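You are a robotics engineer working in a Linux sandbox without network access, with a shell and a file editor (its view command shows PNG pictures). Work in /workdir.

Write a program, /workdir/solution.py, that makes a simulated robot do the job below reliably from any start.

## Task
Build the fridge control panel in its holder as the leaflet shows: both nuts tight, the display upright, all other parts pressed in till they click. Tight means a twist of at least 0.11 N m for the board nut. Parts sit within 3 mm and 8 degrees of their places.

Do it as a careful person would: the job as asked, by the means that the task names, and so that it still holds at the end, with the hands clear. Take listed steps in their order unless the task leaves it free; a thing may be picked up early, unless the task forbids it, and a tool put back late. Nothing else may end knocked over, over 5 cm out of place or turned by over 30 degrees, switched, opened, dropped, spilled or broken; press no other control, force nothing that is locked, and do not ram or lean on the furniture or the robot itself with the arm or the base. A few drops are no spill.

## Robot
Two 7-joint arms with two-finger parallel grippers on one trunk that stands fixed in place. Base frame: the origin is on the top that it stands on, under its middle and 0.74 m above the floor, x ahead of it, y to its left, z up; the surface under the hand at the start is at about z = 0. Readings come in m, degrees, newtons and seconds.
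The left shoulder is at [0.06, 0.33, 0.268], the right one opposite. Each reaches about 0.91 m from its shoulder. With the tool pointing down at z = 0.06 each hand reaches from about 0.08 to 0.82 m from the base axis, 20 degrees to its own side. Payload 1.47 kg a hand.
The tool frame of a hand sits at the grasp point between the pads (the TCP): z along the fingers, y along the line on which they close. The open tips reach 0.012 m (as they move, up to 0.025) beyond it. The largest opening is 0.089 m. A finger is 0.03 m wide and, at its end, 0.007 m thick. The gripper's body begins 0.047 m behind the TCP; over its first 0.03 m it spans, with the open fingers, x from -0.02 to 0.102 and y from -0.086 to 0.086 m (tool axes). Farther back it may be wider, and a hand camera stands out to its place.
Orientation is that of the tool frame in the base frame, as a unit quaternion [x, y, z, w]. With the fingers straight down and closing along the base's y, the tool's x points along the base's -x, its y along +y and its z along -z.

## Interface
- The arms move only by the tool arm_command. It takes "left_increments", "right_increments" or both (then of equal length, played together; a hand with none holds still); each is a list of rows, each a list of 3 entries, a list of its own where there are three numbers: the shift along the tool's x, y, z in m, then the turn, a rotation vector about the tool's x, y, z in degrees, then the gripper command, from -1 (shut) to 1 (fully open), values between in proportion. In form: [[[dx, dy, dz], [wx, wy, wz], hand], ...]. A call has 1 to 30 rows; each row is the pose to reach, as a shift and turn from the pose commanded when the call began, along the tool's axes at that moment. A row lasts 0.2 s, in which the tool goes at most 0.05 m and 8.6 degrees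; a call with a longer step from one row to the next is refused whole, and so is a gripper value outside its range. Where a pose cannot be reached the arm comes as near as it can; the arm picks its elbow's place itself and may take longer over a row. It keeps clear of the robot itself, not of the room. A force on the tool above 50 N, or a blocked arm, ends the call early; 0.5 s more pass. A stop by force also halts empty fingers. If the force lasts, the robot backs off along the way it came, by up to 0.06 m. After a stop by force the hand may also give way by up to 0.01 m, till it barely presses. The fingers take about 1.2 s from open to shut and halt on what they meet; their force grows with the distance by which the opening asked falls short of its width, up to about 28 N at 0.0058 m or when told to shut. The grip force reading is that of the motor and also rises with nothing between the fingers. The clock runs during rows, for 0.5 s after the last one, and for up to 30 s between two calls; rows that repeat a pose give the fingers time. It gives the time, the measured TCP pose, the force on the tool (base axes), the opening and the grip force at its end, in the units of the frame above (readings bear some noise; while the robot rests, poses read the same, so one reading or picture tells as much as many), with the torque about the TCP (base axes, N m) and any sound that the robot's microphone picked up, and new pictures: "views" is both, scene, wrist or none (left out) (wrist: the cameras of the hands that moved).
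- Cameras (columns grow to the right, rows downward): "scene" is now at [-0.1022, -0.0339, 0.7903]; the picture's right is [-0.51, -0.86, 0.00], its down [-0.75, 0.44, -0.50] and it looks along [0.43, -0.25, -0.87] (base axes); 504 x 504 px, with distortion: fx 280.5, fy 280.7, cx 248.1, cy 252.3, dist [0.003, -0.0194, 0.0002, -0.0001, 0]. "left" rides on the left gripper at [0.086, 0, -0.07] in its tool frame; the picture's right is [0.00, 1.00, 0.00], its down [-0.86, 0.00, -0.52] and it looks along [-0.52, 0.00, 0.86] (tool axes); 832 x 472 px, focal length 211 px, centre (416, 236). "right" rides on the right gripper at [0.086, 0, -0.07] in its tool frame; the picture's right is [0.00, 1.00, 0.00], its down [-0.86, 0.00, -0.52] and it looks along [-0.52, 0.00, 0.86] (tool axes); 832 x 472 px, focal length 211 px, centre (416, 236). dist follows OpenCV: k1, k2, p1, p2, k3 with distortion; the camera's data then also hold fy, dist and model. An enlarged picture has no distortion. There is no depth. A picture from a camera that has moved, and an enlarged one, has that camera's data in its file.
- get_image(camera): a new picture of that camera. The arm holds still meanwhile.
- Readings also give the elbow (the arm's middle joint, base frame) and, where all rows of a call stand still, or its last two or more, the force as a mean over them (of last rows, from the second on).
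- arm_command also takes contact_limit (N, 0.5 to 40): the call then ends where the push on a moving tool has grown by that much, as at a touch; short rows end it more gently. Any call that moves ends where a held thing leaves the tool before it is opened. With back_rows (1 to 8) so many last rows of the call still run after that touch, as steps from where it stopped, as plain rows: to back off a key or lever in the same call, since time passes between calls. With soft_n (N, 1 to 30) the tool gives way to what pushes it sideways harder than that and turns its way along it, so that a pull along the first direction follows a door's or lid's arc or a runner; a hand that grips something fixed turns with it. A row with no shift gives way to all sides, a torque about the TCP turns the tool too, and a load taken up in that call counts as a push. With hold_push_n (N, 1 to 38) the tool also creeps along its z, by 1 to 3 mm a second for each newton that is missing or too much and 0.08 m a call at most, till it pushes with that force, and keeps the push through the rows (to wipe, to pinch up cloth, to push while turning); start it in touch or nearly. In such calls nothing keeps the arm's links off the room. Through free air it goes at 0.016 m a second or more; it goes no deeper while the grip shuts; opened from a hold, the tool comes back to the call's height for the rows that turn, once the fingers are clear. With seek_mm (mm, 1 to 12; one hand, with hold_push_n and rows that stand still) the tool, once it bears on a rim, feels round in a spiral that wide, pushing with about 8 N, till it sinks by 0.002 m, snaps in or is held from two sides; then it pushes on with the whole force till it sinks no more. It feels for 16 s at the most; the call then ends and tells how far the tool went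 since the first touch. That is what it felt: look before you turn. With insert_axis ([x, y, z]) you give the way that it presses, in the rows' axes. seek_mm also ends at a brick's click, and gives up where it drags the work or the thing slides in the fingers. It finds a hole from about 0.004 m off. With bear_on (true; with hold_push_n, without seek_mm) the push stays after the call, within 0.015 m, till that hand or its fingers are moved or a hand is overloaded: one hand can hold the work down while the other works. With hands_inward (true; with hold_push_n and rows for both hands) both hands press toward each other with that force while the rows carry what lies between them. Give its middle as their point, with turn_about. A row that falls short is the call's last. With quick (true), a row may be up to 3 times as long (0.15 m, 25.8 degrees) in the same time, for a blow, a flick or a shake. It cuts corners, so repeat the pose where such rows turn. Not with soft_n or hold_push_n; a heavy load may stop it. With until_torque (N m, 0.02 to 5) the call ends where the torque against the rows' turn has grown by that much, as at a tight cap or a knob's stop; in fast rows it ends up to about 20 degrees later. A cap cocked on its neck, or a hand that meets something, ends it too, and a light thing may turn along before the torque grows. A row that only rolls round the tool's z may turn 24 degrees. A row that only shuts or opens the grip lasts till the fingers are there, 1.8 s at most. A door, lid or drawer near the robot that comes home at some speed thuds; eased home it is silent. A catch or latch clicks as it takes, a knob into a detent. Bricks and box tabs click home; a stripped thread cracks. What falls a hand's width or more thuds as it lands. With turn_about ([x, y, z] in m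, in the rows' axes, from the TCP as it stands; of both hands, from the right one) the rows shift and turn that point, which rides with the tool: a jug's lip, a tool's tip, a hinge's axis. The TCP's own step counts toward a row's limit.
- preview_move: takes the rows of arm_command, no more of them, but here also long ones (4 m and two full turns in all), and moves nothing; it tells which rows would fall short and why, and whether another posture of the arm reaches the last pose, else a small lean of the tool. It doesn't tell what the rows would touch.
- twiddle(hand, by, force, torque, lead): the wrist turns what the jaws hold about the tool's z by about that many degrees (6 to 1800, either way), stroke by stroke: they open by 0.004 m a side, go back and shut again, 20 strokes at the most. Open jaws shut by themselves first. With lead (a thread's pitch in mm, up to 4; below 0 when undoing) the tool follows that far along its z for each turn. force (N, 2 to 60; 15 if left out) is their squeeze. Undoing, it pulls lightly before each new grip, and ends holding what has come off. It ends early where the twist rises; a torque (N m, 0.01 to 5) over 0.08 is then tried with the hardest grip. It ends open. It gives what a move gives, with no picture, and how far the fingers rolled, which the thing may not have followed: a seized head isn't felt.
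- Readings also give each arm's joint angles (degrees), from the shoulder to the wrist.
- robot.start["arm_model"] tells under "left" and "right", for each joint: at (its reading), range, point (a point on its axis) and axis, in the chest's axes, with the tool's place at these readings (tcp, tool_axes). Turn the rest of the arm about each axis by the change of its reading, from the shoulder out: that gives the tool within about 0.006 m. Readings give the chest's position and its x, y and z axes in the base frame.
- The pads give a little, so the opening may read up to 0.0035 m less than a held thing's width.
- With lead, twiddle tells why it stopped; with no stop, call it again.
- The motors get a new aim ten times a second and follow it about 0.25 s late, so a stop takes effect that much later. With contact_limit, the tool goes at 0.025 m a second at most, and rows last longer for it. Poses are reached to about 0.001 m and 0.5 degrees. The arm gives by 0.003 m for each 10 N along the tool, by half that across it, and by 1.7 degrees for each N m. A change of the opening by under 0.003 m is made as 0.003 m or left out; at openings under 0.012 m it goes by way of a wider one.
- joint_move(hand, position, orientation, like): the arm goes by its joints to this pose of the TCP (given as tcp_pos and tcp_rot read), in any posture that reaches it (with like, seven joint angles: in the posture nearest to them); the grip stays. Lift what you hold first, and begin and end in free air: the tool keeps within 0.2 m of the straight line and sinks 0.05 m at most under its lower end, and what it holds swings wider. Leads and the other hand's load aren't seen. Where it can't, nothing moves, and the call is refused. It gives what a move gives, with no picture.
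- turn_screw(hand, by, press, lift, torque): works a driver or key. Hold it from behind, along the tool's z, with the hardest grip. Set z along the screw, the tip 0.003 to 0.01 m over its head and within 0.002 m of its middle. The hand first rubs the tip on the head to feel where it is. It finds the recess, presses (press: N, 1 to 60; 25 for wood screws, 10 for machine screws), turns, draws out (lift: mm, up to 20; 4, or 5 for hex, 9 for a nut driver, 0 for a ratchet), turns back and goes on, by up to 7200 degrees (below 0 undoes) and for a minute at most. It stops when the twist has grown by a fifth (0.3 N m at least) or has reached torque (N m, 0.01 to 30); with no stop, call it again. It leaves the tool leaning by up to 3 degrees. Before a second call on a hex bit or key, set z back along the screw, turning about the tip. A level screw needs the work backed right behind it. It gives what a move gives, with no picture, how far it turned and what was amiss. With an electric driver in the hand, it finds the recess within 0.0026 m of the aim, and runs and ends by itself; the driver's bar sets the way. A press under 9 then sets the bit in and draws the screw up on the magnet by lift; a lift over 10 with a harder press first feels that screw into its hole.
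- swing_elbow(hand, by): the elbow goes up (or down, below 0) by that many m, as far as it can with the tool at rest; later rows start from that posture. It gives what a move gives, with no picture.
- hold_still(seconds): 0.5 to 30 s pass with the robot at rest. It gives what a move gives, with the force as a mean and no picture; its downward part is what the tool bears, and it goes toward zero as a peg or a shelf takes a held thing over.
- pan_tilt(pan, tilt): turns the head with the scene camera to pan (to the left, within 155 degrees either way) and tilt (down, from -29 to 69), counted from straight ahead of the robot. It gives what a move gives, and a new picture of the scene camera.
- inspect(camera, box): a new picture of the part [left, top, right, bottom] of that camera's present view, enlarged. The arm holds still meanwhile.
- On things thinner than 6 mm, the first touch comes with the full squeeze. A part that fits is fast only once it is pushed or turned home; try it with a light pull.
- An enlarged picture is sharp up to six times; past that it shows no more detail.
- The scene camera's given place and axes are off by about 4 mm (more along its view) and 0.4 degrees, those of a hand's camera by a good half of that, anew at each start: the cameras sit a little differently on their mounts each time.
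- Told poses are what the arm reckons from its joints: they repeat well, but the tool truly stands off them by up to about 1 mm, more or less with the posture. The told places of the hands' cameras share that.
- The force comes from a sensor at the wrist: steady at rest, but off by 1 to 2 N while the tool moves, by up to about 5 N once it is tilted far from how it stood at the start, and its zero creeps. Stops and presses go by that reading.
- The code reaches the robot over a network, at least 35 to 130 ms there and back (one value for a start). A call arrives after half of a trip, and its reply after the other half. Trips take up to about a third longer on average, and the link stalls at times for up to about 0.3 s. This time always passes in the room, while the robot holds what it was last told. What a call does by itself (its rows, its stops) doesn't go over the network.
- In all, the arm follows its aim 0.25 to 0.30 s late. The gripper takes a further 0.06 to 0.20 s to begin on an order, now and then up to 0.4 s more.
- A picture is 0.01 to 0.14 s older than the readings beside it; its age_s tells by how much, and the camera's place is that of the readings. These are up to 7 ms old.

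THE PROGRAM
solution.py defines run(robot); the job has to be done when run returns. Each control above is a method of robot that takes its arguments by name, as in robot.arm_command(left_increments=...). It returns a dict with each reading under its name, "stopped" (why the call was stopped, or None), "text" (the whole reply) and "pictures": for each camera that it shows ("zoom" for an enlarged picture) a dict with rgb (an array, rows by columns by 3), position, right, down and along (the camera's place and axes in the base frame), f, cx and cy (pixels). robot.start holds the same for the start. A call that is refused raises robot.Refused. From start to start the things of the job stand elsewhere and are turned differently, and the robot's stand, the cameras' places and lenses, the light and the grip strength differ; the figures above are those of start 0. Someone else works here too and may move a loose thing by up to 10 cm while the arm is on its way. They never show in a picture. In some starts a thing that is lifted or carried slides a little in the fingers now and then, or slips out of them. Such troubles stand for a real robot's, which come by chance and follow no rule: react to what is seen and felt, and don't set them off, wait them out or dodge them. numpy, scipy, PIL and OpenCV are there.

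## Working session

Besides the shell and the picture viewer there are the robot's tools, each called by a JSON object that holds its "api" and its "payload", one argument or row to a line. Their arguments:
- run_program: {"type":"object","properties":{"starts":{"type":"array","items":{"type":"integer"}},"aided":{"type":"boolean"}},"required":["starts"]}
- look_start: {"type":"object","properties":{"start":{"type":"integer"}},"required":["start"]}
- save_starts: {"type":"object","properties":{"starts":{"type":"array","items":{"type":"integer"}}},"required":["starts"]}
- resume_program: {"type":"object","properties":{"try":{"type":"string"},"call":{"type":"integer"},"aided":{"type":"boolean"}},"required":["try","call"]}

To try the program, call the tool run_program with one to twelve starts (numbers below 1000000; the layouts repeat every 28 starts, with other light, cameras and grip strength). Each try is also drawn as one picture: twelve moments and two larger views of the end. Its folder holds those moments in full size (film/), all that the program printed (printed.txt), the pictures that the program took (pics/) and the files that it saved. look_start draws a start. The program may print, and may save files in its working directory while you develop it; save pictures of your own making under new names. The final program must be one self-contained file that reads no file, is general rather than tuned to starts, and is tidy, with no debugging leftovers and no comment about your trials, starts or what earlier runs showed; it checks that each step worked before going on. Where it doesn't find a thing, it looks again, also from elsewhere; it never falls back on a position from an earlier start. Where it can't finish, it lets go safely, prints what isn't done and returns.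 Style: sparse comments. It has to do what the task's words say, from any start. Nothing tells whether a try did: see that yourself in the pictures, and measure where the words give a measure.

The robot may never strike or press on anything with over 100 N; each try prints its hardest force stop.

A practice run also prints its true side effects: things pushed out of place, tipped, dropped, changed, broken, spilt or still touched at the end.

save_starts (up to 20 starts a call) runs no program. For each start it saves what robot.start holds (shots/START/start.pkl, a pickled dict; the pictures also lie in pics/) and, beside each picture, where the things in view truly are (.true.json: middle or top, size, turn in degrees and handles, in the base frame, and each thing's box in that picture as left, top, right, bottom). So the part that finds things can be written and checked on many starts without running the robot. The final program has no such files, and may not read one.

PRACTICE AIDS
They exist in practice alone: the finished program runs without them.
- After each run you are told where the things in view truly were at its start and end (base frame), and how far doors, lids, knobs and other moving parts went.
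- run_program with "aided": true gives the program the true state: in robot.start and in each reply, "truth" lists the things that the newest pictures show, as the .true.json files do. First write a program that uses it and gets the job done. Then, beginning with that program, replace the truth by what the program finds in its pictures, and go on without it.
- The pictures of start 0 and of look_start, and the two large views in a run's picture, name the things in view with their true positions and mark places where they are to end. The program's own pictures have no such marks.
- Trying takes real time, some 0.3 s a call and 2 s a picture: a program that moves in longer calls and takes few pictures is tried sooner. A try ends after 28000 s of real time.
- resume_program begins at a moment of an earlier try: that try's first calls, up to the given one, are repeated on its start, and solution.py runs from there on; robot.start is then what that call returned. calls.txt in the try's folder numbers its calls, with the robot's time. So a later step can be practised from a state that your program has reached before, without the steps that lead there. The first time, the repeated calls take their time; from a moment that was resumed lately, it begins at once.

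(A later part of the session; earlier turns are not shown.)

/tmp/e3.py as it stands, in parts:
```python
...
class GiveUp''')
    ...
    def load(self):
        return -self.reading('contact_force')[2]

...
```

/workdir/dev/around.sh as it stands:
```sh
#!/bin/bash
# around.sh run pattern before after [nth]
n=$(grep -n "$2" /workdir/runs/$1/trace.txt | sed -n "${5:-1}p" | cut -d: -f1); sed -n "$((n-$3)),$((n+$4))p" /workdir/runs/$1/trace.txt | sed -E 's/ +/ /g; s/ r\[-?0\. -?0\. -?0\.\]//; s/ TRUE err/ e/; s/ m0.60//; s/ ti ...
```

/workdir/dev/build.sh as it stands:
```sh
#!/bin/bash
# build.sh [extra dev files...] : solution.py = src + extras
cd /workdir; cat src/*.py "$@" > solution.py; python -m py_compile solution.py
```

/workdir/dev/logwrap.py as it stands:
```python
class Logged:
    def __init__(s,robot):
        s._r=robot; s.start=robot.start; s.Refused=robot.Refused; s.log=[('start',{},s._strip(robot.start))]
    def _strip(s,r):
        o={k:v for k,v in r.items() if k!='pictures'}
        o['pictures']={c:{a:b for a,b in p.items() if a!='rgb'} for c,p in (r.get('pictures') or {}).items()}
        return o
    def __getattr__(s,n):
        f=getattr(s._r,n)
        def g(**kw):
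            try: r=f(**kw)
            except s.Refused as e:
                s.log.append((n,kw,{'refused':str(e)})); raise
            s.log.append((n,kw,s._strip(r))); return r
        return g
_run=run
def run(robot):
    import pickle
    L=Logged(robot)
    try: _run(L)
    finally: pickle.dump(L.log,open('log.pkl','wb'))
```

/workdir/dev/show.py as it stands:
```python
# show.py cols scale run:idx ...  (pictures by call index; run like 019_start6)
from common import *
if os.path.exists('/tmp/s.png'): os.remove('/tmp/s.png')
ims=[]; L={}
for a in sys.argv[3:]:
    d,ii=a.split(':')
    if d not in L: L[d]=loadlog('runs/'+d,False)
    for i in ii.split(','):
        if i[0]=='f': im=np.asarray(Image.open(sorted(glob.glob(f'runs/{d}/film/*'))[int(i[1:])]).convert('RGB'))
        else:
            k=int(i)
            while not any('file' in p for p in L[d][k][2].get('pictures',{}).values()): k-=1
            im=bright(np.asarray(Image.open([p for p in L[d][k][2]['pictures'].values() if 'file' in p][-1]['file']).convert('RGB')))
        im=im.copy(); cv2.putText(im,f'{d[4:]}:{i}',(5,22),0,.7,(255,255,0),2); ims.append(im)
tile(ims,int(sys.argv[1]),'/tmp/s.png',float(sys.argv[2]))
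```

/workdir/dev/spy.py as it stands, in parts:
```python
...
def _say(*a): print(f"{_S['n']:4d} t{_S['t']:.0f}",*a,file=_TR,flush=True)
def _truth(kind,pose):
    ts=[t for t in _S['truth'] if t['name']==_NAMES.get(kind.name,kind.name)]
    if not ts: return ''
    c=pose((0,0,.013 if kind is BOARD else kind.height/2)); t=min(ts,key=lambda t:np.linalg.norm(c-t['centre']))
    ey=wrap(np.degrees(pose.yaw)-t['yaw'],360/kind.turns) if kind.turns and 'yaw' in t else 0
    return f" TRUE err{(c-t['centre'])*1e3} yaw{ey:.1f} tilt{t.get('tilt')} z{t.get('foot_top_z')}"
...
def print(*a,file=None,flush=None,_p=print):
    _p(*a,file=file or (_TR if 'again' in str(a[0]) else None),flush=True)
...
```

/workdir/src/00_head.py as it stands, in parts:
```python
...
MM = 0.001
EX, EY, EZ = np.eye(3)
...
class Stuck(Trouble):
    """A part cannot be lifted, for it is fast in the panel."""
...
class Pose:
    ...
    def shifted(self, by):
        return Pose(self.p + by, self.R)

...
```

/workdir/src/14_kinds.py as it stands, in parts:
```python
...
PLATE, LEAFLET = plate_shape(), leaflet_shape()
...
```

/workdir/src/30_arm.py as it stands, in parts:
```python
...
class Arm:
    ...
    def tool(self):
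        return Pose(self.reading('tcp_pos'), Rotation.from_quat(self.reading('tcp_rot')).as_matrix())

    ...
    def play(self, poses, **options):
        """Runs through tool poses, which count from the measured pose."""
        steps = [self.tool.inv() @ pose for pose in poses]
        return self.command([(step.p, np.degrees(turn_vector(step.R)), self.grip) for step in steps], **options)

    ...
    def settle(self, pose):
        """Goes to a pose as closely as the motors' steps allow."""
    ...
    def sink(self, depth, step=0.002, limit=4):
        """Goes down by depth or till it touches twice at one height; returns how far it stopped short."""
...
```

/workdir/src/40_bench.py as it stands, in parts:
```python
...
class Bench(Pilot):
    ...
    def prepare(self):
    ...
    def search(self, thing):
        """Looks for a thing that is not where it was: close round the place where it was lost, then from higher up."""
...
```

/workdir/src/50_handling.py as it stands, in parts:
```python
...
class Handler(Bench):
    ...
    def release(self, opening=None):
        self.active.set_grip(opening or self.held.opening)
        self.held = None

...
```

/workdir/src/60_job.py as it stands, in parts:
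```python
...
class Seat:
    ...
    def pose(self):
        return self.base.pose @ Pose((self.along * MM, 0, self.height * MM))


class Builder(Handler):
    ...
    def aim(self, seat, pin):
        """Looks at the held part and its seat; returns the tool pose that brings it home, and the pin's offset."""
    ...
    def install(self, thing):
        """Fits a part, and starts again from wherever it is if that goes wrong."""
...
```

```bash
cd /workdir && bash dev/around.sh 033_start222 "take == blue" 3 60 1 | cut -c1-140 | grep -v "^Try" | head -48; bash dev/around.sh 033_start205 "take == display" 3 40 1 | cut -c1-140 | grep -v "^Try" | head -30
```

```text
1035 refine orange cap s0.72 n66 d[1. -0. 0.] e[0.1 -1. -0. ] yaw0.0 tilt0 z[0.046, 0.062]
1039 best sight blue cap s0.97 n66 d[1.5 0.5 0. ] e[1.4 1.1 0. ] yaw0.0 tilt0 z[0.0, 0.016]
1041 sink -0.4 of 18 F[0. 0.1 0.5]
1044 take == blue cap right g0,0,13 o14.7 lean0 q[3. -16. 0. 156. 0. 41. -12.]
1046 measure_hold blue cap s0.00 hold[-1. -0.1 33.1] e[-0.3 0.4 -0.9] yaw0.0 tilt0 z[0.074, 0.09]
1046 base cover s0.98 n83 d[-2. -0.8 0. ] r[0. 0. -0.] e[-0.6 1. -0. ] yaw-0.0 tilt0 z[0.018, 0.052]
1046 aim pin/plate s0.76 n16 d[-0.2 0.9 0. ] 
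1048 measure_hold blue cap s0.00 hold[-1. -0.1 33.1] e[-0.5 0.2 -0.8] yaw0.0 tilt0 z[0.056, 0.072]
1048 base cover s0.97 n70 d[-0. 0.1 0. ] e[-0.5 1. -0. ] yaw0.0 tilt0 z[0.018, 0.052]
1054 sink 4.6 of 11 F[-0.1 0. 0.4]
1057 measure_hold blue cap s0.00 hold[-1. -0.1 33.1] e[0.1 1. -0.6] yaw0.0 tilt0 z[0.056, 0.072]
1057 base cover s0.97 n69 d[-0.2 0.2 0. ] e[-0.3 1.2 -0. ] yaw0.1 tilt0 z[0.018, 0.052]
1060 sink 5.2 of 11 F[-0.1 -0.3 0.7]
1063 measure_hold blue cap s0.00 hold[-1. -0.1 33.1] e[0.3 1.1 -0.5] yaw0.0 tilt0 z[0.056, 0.072]
1063 base cover s0.96 n70 d[-0.1 -0. 0. ] e[-0.3 1.3 -0. ] yaw0.1 tilt0 z[0.018, 0.052]
1067 sink 6.5 of 11 F[-0.2 0. 1. ]
1071 measure_hold blue cap s0.00 hold[-1. -0.1 33.1] e[-0.4 1. -0.9] yaw0.0 tilt0 z[0.057, 0.073]
1071 base cover s0.95 n72 d[0.2 -0.1 0. ] e[-0.4 1.1 -0. ] yaw0.1 tilt0 z[0.018, 0.052]
1074 sink 7.4 of 11 F[-0.2 0.1 1.1]
1079 measure_hold blue cap s0.00 hold[-1. -0.1 33.1] e[-0.5 0.5 -0.4] yaw0.0 tilt0 z[0.056, 0.072]
1079 base cover s0.97 n71 d[0. -0. 0.] r[0. 0. 0.1] e[-0.4 1. -0. ] yaw0.2 tilt0 z[0.018, 0.052]
1082 sink 6.6 of 11 F[0.1 0. 0.9]
1085 measure_hold blue cap s0.00 hold[-1. -0.1 33.1] e[-0.1 0.3 -0.4] yaw0.0 tilt0 z[0.056, 0.072]
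1085 base cover s0.97 n72 d[-0. 0. 0.] e[-0.4 1.1 -0. ] yaw0.2 tilt0 z[0.018, 0.052]
1089 sink 5.3 of 11 F[-0.2 -0.6 0.8]
1090 RAISE Misfit the blue cap does not go into its place
1095 sink 15.9 of 26 F[-0.1 0.2 0.7]
1097 put_down 
1100 best sight blue cap s0.96 n66 d[0.8 0.8 0. ] e[-0.2 0.8 -0. ] yaw0.0 tilt0 z[0.0, 0.016]
1103 sink 0.1 of 18 F[0. 0.3 0.7]
1106 STOP arm_command stopped in row 5 (right hand): the held thing left the tool; the commanded pose is now the measured one
1106 RAISE take Trouble the blue cap is not in the fingers
1108 fell_home False
1112 examine 0.09 2s blue cap [401. -306.2 0. ] e[-0. -0.2 0. ] yaw0.0 tilt0 z[0.0, 0.016]
1112 search blue cap [401. -306.2 0. ] e[-0. -0.2 0. ] yaw0.0 tilt0 z[0.0, 0.016]
1115 best sight blue cap s0.95 n66 d[-0. 1.5 0. ] e[-0.1 1.3 0. ] yaw0.0 tilt0 z[0.0, 0.016]
1117 sink 0.8 of 18 F[-0.1 0. 0.6]
1120 take == blue cap right g0,0,13 o14.7 lean0 q[5. -13. -1. 153. -0. 40. -70.]
1122 measure_hold blue cap s0.00 hold[-0.7 -0. 33.9] e[0.3 0.5 -0.8] yaw0.0 tilt0 z[0.074, 0.09]
1122 base cover s0.98 n89 d[-0.1 -0. 0. ] r[0. 0. 0.1] e[-0.5 1.1 -0. ] yaw0.2 tilt0 z[0.018, 0.052]
1122 aim pin/plate s0.79 n16 d[-0.6 0.7 0. ] 
1124 measure_hold blue cap s0.00 hold[-0.7 -0. 33.9] e[-0.4 0.6 -0.6] yaw0.0 tilt0 z[0.056, 0.072]
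1124 base cover s0.98 n71 d[0.1 -0.1 0. ] r[0. 0. -0.] e[-0.5 1. -0. ] yaw0.2 tilt0 z[0.018, 0.052]
1128 sink 6.8 of 11 F[0. 0.2 0.8]
1131 measure_hold blue cap s0.00 hold[-0.7 -0. 33.9] e[-0.5 -0.1 -0.4] yaw0.0 tilt0 z[0.056, 0.072]
1131 base cover s0.97 n71 d[0.1 -0. 0. ] e[-0.6 0.9 -0. ] yaw0.2 tilt0 z[0.018, 0.052]
1134 sink 6.8 of 11 F[-0.3 0.2 0.8]
1137 measure_hold blue cap s0.00 hold[-0.7 -0. 33.9] e[-0.2 1.1 -0.5] yaw0.0 tilt0 z[0.056, 0.072]
 529 refine relay s0.62 n101 d[0.1 -0.5 0. ] e[-0.6 -0.3 -0. ] yaw-0.7 tilt0 z[0.029, 0.047]
 536 best sight display s0.91 m0.99 n156 d[0. -0.5 0. ] e[-0.1 -0.2 0. ] yaw-0.4 tilt0 z[0.0, 0.018]
 539 sink 0.2 of 18 F[0.4 -0.2 0.3]
 543 take == display right g0,0,13 o24.1 lean25 q[43. 6. 18. 147. 169. -52. -9.]
 548 sink 16.5 of 26 F[0.2 0.4 0.3]
 550 put_down 
 555 best sight display s0.98 m1.00 n196 d[-0.5 -0.6 0. ] e[-0.5 -0.6 0. ] yaw-0.2 tilt0 z[0.0, 0.018]
 557 sink 0.1 of 18 F[0.4 0.3 0.2]
 560 take == display right g0,0,13 o24.1 lean0 q[25. -15. 19. 156. 8. 39. 37.]
 563 measure_hold display s0.00 hold[0.2 -0. 32.5] e[-0.2 -0.4 0.5] yaw0.5 tilt0 z[0.064, 0.082]
 563 base board s0.95 n197 d[1.1 0.7 0. ] e[-0.5 -0.9 -0. ] yaw-0.4 tilt0 z[0.026, 0.052]
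 565 measure_hold display s0.00 hold[0.2 -0. 32.5] e[0.4 -0.3 0.4] yaw0.5 tilt0 z[0.038, 0.056]
 565 base board s0.90 n156 d[-0. 0.2 0. ] r[0. 0. -0.] e[-0.3 -0.9 -0. ] yaw-0.4 tilt0 z[0.026, 0.052]
 571 sink 5.6 of 10 F[0.2 0.3 0. ]
 574 measure_hold display s0.00 hold[0.2 -0. 32.5] e[-0.3 -0.6 0.4] yaw0.4 tilt0 z[0.038, 0.056]
 574 base board s0.88 n160 d[0.1 0. 0. ] r[0. 0. -0.1] e[-0.3 -1. -0. ] yaw-0.5 tilt0 z[0.026, 0.052]
 579 sink 5.9 of 10 F[0.2 0.1 0.2]
 585 measure_hold display s0.00 hold[0.2 -0. 32.5] e[0.4 -1. 0.5] yaw-0.3 tilt0 z[0.038, 0.056]
 585 base board s0.87 n157 d[0. -0.2 0. ] r[0. 0. -0.] e[-0.4 -1.1 -0. ] yaw-0.5 tilt0 z[0.026, 0.052]
 591 sink 5.1 of 10 F[-0.2 0.2 0.7]
 594 measure_hold display s0.00 hold[0.2 -0. 32.5] e[0.3 -0.9 -0.4] yaw-0.3 tilt0 z[0.038, 0.056]
 594 base board s0.89 n157 d[-0.1 0.2 0. ] e[-0.2 -1. -0. ] yaw-0.5 tilt0 z[0.026, 0.052]
 600 sink 4.9 of 10 F[0. 0.7 0.1]
 606 measure_hold display s0.00 hold[0.2 -0. 32.5] e[-0.1 -0.8 -0.1] yaw0.2 tilt0 z[0.038, 0.056]
 606 base board s0.91 n155 d[0.1 0.1 0. ] r[0. 0. -0.] e[-0.1 -1. -0. ] yaw-0.5 tilt0 z[0.026, 0.052]
 612 sink 5.7 of 10 F[0.2 0.4 0.1]
 618 measure_hold display s0.00 hold[0.2 -0. 32.5] e[-0.2 -1.1 -0.1] yaw-0.3 tilt0 z[0.038, 0.056]
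 618 base board s0.89 n160 d[0.1 -0.1 0. ] r[0. 0. -0.] e[-0.2 -1.2 -0. ] yaw-0.5 tilt0 z[0.026, 0.052]
 622 sink 5.5 of 10 F[-0.2 0.5 -0.2]
 623 RAISE Misfit the display does not go into its place
```

```bash
cd /workdir && python dev/show.py 2 0.9 033_start210:672 033_start203:57,61,f8; python - <<'E'
import pickle
L=pickle.load(open('runs/033_start203/log.pkl','rb')); last=None
for k,(n,kw,r) in enumerate(L):
    for t in r.get('truth') or []:
        if t['name']=='circuit board' and k>45:
            s=(t['centre'],t['yaw'],t['tilt'],t['foot_top_z'])
            if s!=last: print(k,s)
            last=s
    if 50<k<57: print(k,n,r.get('right_opening'),r.get('stopped'),r.get('right_tcp_pos'))
E
```

```text
46 ([0.159, -0.28, 0.025], 86.0, 3, [0.004, 0.046])
51 arm_command 0.024 None [0.1638, -0.2017, 0.0401]
52 arm_command 0.012 None [0.1638, -0.2018, 0.0401]
53 ([0.159, -0.28, 0.049], 87.0, 8, [0.016, 0.082])
53 arm_command 0.012 None [0.1641, -0.2008, 0.0791]
54 ([0.336, -0.211, 0.104], 69.0, 27, [0.026, 0.183])
54 joint_move 0.0048 None [0.3486, -0.1472, 0.162]
55 ([0.323, -0.189, 0.011], 86.0, 166, [-0.011, 0.034])
55 arm_command 0.0248 None [0.3484, -0.1477, 0.1616]
56 arm_command 0.0888 None [0.3484, -0.1477, 0.1615]
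```

View /tmp/s.png

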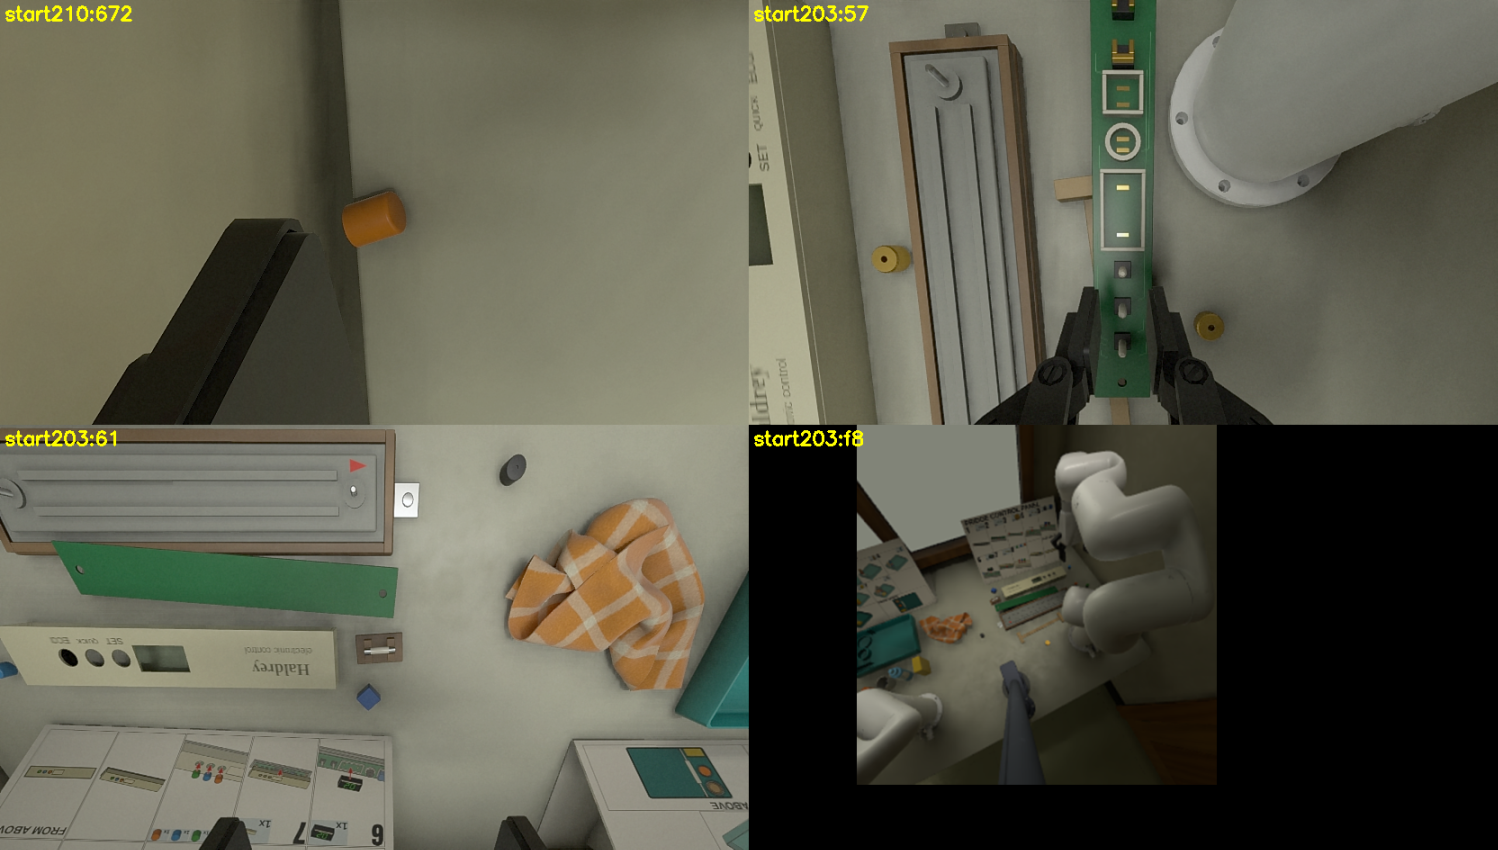

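```bash
cd /workdir
cat > dev/e32.py <<'E'


# ---- experiment: seek
def _lower(self, seat):
    arm, thing = self.active, self.held
    if thing.kind.long: return _lo(self, seat)
    hover = (seat.rim + 4) * MM
    goal, pin = self.aim(seat, None)
    for k, shift in enumerate(((1.6, 1.0), (-0.5, -1.8), (0, 0))):
        arm.settle(goal.shifted(EZ * hover))
        goal, pin = self.aim(seat, pin)
        arm.settle(goal.shifted(EZ * hover + seat.pose.R @ (*shift, 0) * MM))
        above = arm.sink(hover + MM, 0.001, 3) - MM
        t0, p0 = _S['t'], arm.tool.p
        r = arm.play([arm.tool] * 3, hold_push_n=(4, 8, 8)[k], seek_mm=(3, 4, 2)[k])
        _say('SEEK', thing.kind.name, shift, f"{_S['t']-t0:.1f}s", 'moved', (arm.tool.p - p0) * 1e3, 'rel', (arm.tool.p - goal.p) * 1e3, 'F', arm.force, r.get('heard'), r['stopped'],
             [l for l in r['text'].split('\n') if not l.startswith(('left_', 'right_', 'chest', 'head', 'time', 'truth'))][:3], _truth(thing.kind, arm.tool @ self.hold))
        if r.get('heard'):
            raise Stuck('in')
        if k == 2: return
        arm.shift(EZ * 2 * MM)
        arm.shift(EZ * (goal.p[2] + hover - arm.tool.p[2]), 0.004)
_lo = Builder.lower
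Builder.lower = _lower
def _build(self):
    self.prepare()
    for thing in [self.board, self.buzzer, self.display, self.cover, *self.caps]:
        if thing is self.cover:
            global NUT_PAIR
            NUT_PAIR = PLATE
        try:
            self.install(thing)
        except Exception as e:
            _say('EXC', e); raise
Builder.build = _build
_fit = Builder.fit
def _fit2(self, thing, ud):
    seat = self.seats[thing]
    _ins = self.insert
    def ins(t):
        try: return _ins(t)
        except Stuck:
            self.active.shift(EZ * 2 * MM); self.release(t.width + 8 * MM); return True
    self.insert = ins
    try: return _fit(self, thing, ud)
    finally: del self.insert
Builder.fit = _fit2
_S['calls'] = 500
E
bash dev/build.sh dev/spy.py dev/e32.py dev/logwrap.py; grep -n "def cover_shape" -A16 src/12_shapes.py; grep -n "def board_shape" -A24 src/12_shapes.py; grep -n "def plate_shape" -A10 src/12_shapes.py; grep -n "^STUDS\|^KEYS\|^MARK" src/*.py
```

```text
81:def cover_shape():
82-    shape = Shape(2.5).prism(rectangle(0, 0, 320, 56), 0, 33.8, creases=True)
83-    shape.patch(rectangle(12, 0, 48.5, 25.5), 33.8, -BRIGHT)
84-    for x in KEYS:
85-        shape.patch(circle(x, 0, 17.1, 24), 33.8, -BRIGHT, MARK)
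86-    return shape.done()
87-
88-
89-def nut_shape():
90-    return Shape(1.0).prism(circle(0, 0, 20.1), 0, 11, YELLOW, bevel=0.45).patch(circle(0, 0, 4.9, 12), 11, -BRIGHT).done()
91-
92-
93-def round_shape(diameter, height, colour, bevel):
94-    return Shape(1.0).prism(circle(0, 0, diameter), 0, height, colour, bevel=bevel).done()
95-
96-
97-def relay_shape():
45:def board_shape():
46-    shape = Shape().prism(rectangle(0, 0, 300, 42), 0, 2, GREEN).patch(arrow(-149, -134.4, -16.2), 2, RED, MARK)
47-    for x in (-67, -57, -35.5, -28.5, -4, 28):
48-        shape.patch(rectangle(x, 0, 2.7, 8.4), 2, RED)
49-    for x in STUDS:
50-        shape.patch(circle(x, 0, 6.9, 12), 2, -GREEN)
51-    shape.socket(rectangle(-62, 0, 21.3, 21.3), rectangle(-62, 0, 26.1, 26.1), 2, 7, MARK)
52-    shape.socket(circle(-32, 0, 17.2, 24), circle(-32, 0, 23.4, 24), 2, 7, MARK)
53-    shape.socket(rectangle(12, 0, 49.3, 25.3), rectangle(12, 0, 54.1, 30.1), 2, 7)
54-    for x in KEYS:
55-        shape.prism(rectangle(x, 0, 11.5, 11.5), 2, 7, -GREEN).solid(circle(x, 0, 5, 8), 7, 26)
56-    for x in (-112.7, -83.3):
57-        shape.prism(rectangle(x, 0, 11, 13.6), 2, 13.3, -GREEN)
58-    return shape.done()
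59-
60-
61-def fuse_shape():
62-    tube = Shape(1.0).prism(circle(0, 0, 6.5, 24), -16, 16)
63-    shape = Shape(1.0).add(tube, Pose((0, 0, 3 * MM), turn(EY * np.pi / 2)))
64-    for side in (-1, 1):
65-        shape.line((side * 9.7, -2, 5.7), (side * 9.7, 2, 5.7), -side * EX)
66-    return shape.done()
67-
68-
69-def fuse_rest_shape():
33:def plate_shape():
34-    shape = Shape(2.5).patch(arrow(-149.6, -134.9, -17.1), 23.3, RED, MARK).solid(rectangle(0, 0, 326, 62), 0, 18)
35-    for side, stud in zip((-1, 1), STUDS):
36-        shape.patch(rectangle(0, side * 11, 250, 5.6), 25.6).patch(circle(stud, 0, 17.9, 24), 25.9)
37-        shape.prism(circle(stud, 0, 5.1, 12), 26, 38, foot=False)
38-    return shape.done()
39-
40-
41-def holder_shape():
42-    return Shape(2.5).socket(rectangle(0, 0, 328.1, 63.8), rectangle(0, 0, 341.4, 76.9), 0, 19.2).add(plate_shape()).done()
43-
src/12_shapes.py:5:STUDS, KEYS = (-138, 138), (52, 78, 104)
src/12_shapes.py:6:MARK = 1  # tag of the edges that tell one end of a thing from the other
```

{"api": "run_program", "payload": {
  "starts": [28,30],
  "aided": true
}}

```text
start 28: the program ran to its end; ended at 993 s after 381 calls; force stops 0; side effects: none; picture: runs/034_start28/film.png
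truly, at the start (base frame, m): circuit board middle [0.225, -0.229, 0.025], turned -88.0 degrees; board nut middle [0.251, 0.008, 0.006], turned 31.0 degrees; fuse middle [0.403, -0.107, 0.015], turned -92.0 degrees; relay middle [0.498, -0.054, 0.009], turned 173.0 degrees; buzzer middle [0.2, -0.499, 0.009], turned 5.0 degrees; number display middle [0.105, -0.206, 0.009], turned -161.0 degrees; panel cover middle [0.48, -0.265, 0.017], turned -90.0 degrees; orange key cap middle [0.4, -0.173, 0.008], turned 173.0 degrees; blue key cap middle [0.118, -0.267, 0.008], turned 13.0 degrees; green key cap middle [0.414, -0.303, 0.008], turned -34.0 degrees; fuse rest middle [0.404, -0.107, 0.007], turned -92.0 degrees; leaflet middle [0.637, -0.286, 0.133], turned -94.0 degrees; dishcloth middle [0.391, 0.124, 0.016], its own corners [[0.37, 0.106, 0.001], [0.388, 0.019, 0.009], [0.335, 0.132, 0.035], [0.481, 0.217, 0.001]], 32% lying open; panel back plate middle [0.315, -0.265, 0.026], turned -90.0 degrees; board rest middle [0.225, -0.229, 0.006], turned -88.0 degrees
truly, at the end (base frame, m): circuit board middle [0.406, -0.345, 0.041], turned -120.0 degrees; board nut middle [0.251, 0.008, 0.006], turned 31.0 degrees; board nut middle [0.142, -0.468, 0.006], turned -73.0 degrees; fuse middle [0.403, -0.107, 0.015], turned -92.0 degrees; relay middle [0.498, -0.054, 0.009], turned 173.0 degrees; buzzer middle [0.422, -0.317, 0.042], turned 27.0 degrees; number display middle [0.4, -0.355, 0.04], turned -120.0 degrees; panel cover middle [0.481, -0.265, 0.017], turned -90.0 degrees; orange key cap middle [0.4, -0.173, 0.008], turned 173.0 degrees; blue key cap middle [0.118, -0.267, 0.008], turned 13.0 degrees; green key cap middle [0.414, -0.303, 0.008],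 turned -34.0 degrees; mist bottle middle [0.265, 0.317, 0.056], turned -90.0 degrees; scouring block middle [0.265, 0.246, 0.039], turned 0.0 degrees; drip cup middle [0.265, 0.388, 0.022], turned -90.0 degrees; teal cleaning caddy middle [0.425, 0.377, 0.023], turned -90.0 degrees; handle divider middle [0.41, 0.555, 0.069], turned -90.0 degrees
Stopped, because the display is nowhere to be seen. Not fitted: nut, nut, fuse, relay, display, cover, orange cap, blue cap, green cap.

start 30: the program ran to its end; ended at 336 s after 241 calls; force stops 0; side effects: none; picture: runs/034_start30/film.png
truly, at the start (base frame, m): circuit board middle [0.225, -0.253, 0.025], turned 92.0 degrees; board nut middle [0.369, 0.01, 0.006], turned 131.0 degrees; board nut middle [0.252, -0.092, 0.006], turned 125.0 degrees; fuse middle [0.409, -0.081, 0.015], turned -97.0 degrees; relay middle [0.155, 0.063, 0.009], turned -92.0 degrees; buzzer middle [0.387, -0.413, 0.009], turned 80.0 degrees; number display middle [0.178, -0.008, 0.009], turned 71.0 degrees; panel cover middle [0.476, -0.212, 0.017], turned -88.0 degrees; orange key cap middle [0.393, -0.222, 0.008], turned 107.0 degrees; blue key cap middle [0.411, -0.494, 0.008], turned 9.0 degrees; fuse rest middle [0.409, -0.081, 0.007], turned -97.0 degrees; dishcloth middle [0.391, 0.174, 0.016], its own corners [[0.37, 0.155, 0.001], [0.388, 0.069, 0.009], [0.335, 0.182, 0.035], [0.481, 0.267, 0.001]], 32% lying open; leaflet middle [0.645, -0.256, 0.133], turned -84.0 degrees; panel back plate middle [0.315, -0.215, 0.026], turned -90.0 degrees
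truly, at the end (base frame, m): circuit board middle [0.315, -0.216, 0.039], turned -91.0 degrees; board nut middle [0.369, 0.01, 0.006], turned 131.0 degrees; board nut middle [0.252, -0.092, 0.006], turned 125.0 degrees; fuse middle [0.409, -0.081, 0.015], turned -97.0 degrees; relay middle [0.155, 0.063, 0.009], turned -92.0 degrees; buzzer middle [0.316, -0.184, 0.038], turned 51.0 degrees; number display middle [0.315, -0.228, 0.038], turned -92.0 degrees; panel cover middle [0.476, -0.212, 0.017], turned -88.0 degrees; orange key cap middle [0.393, -0.222, 0.008], turned 107.0 degrees; blue key cap middle [0.411, -0.494, 0.008], turned 9.0 degrees; green key cap middle [0.15, -0.196, 0.008], turned 111.0 degrees; mist bottle middle [0.265, 0.367, 0.056], turned -90.0 degrees; scouring block middle [0.265, 0.296, 0.039], turned 0.0 degrees; drip cup middle [0.265, 0.438, 0.022], turned -90.0 degrees; teal cleaning caddy middle [0.425, 0.427, 0.023], turned -90.0 degrees; dishcloth middle [0.391, 0.174, 0.016], its own corners [[0.37, 0.155, 0.001], [0.388, 0.069, 0.009], [0.335, 0.182, 0.035], [0.481, 0.267, 0.001]], 32% lying open
Stopped, because the cover could not be fitted. Not fitted: nut, nut, fuse, relay, cover, orange cap, blue cap, green cap.
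```

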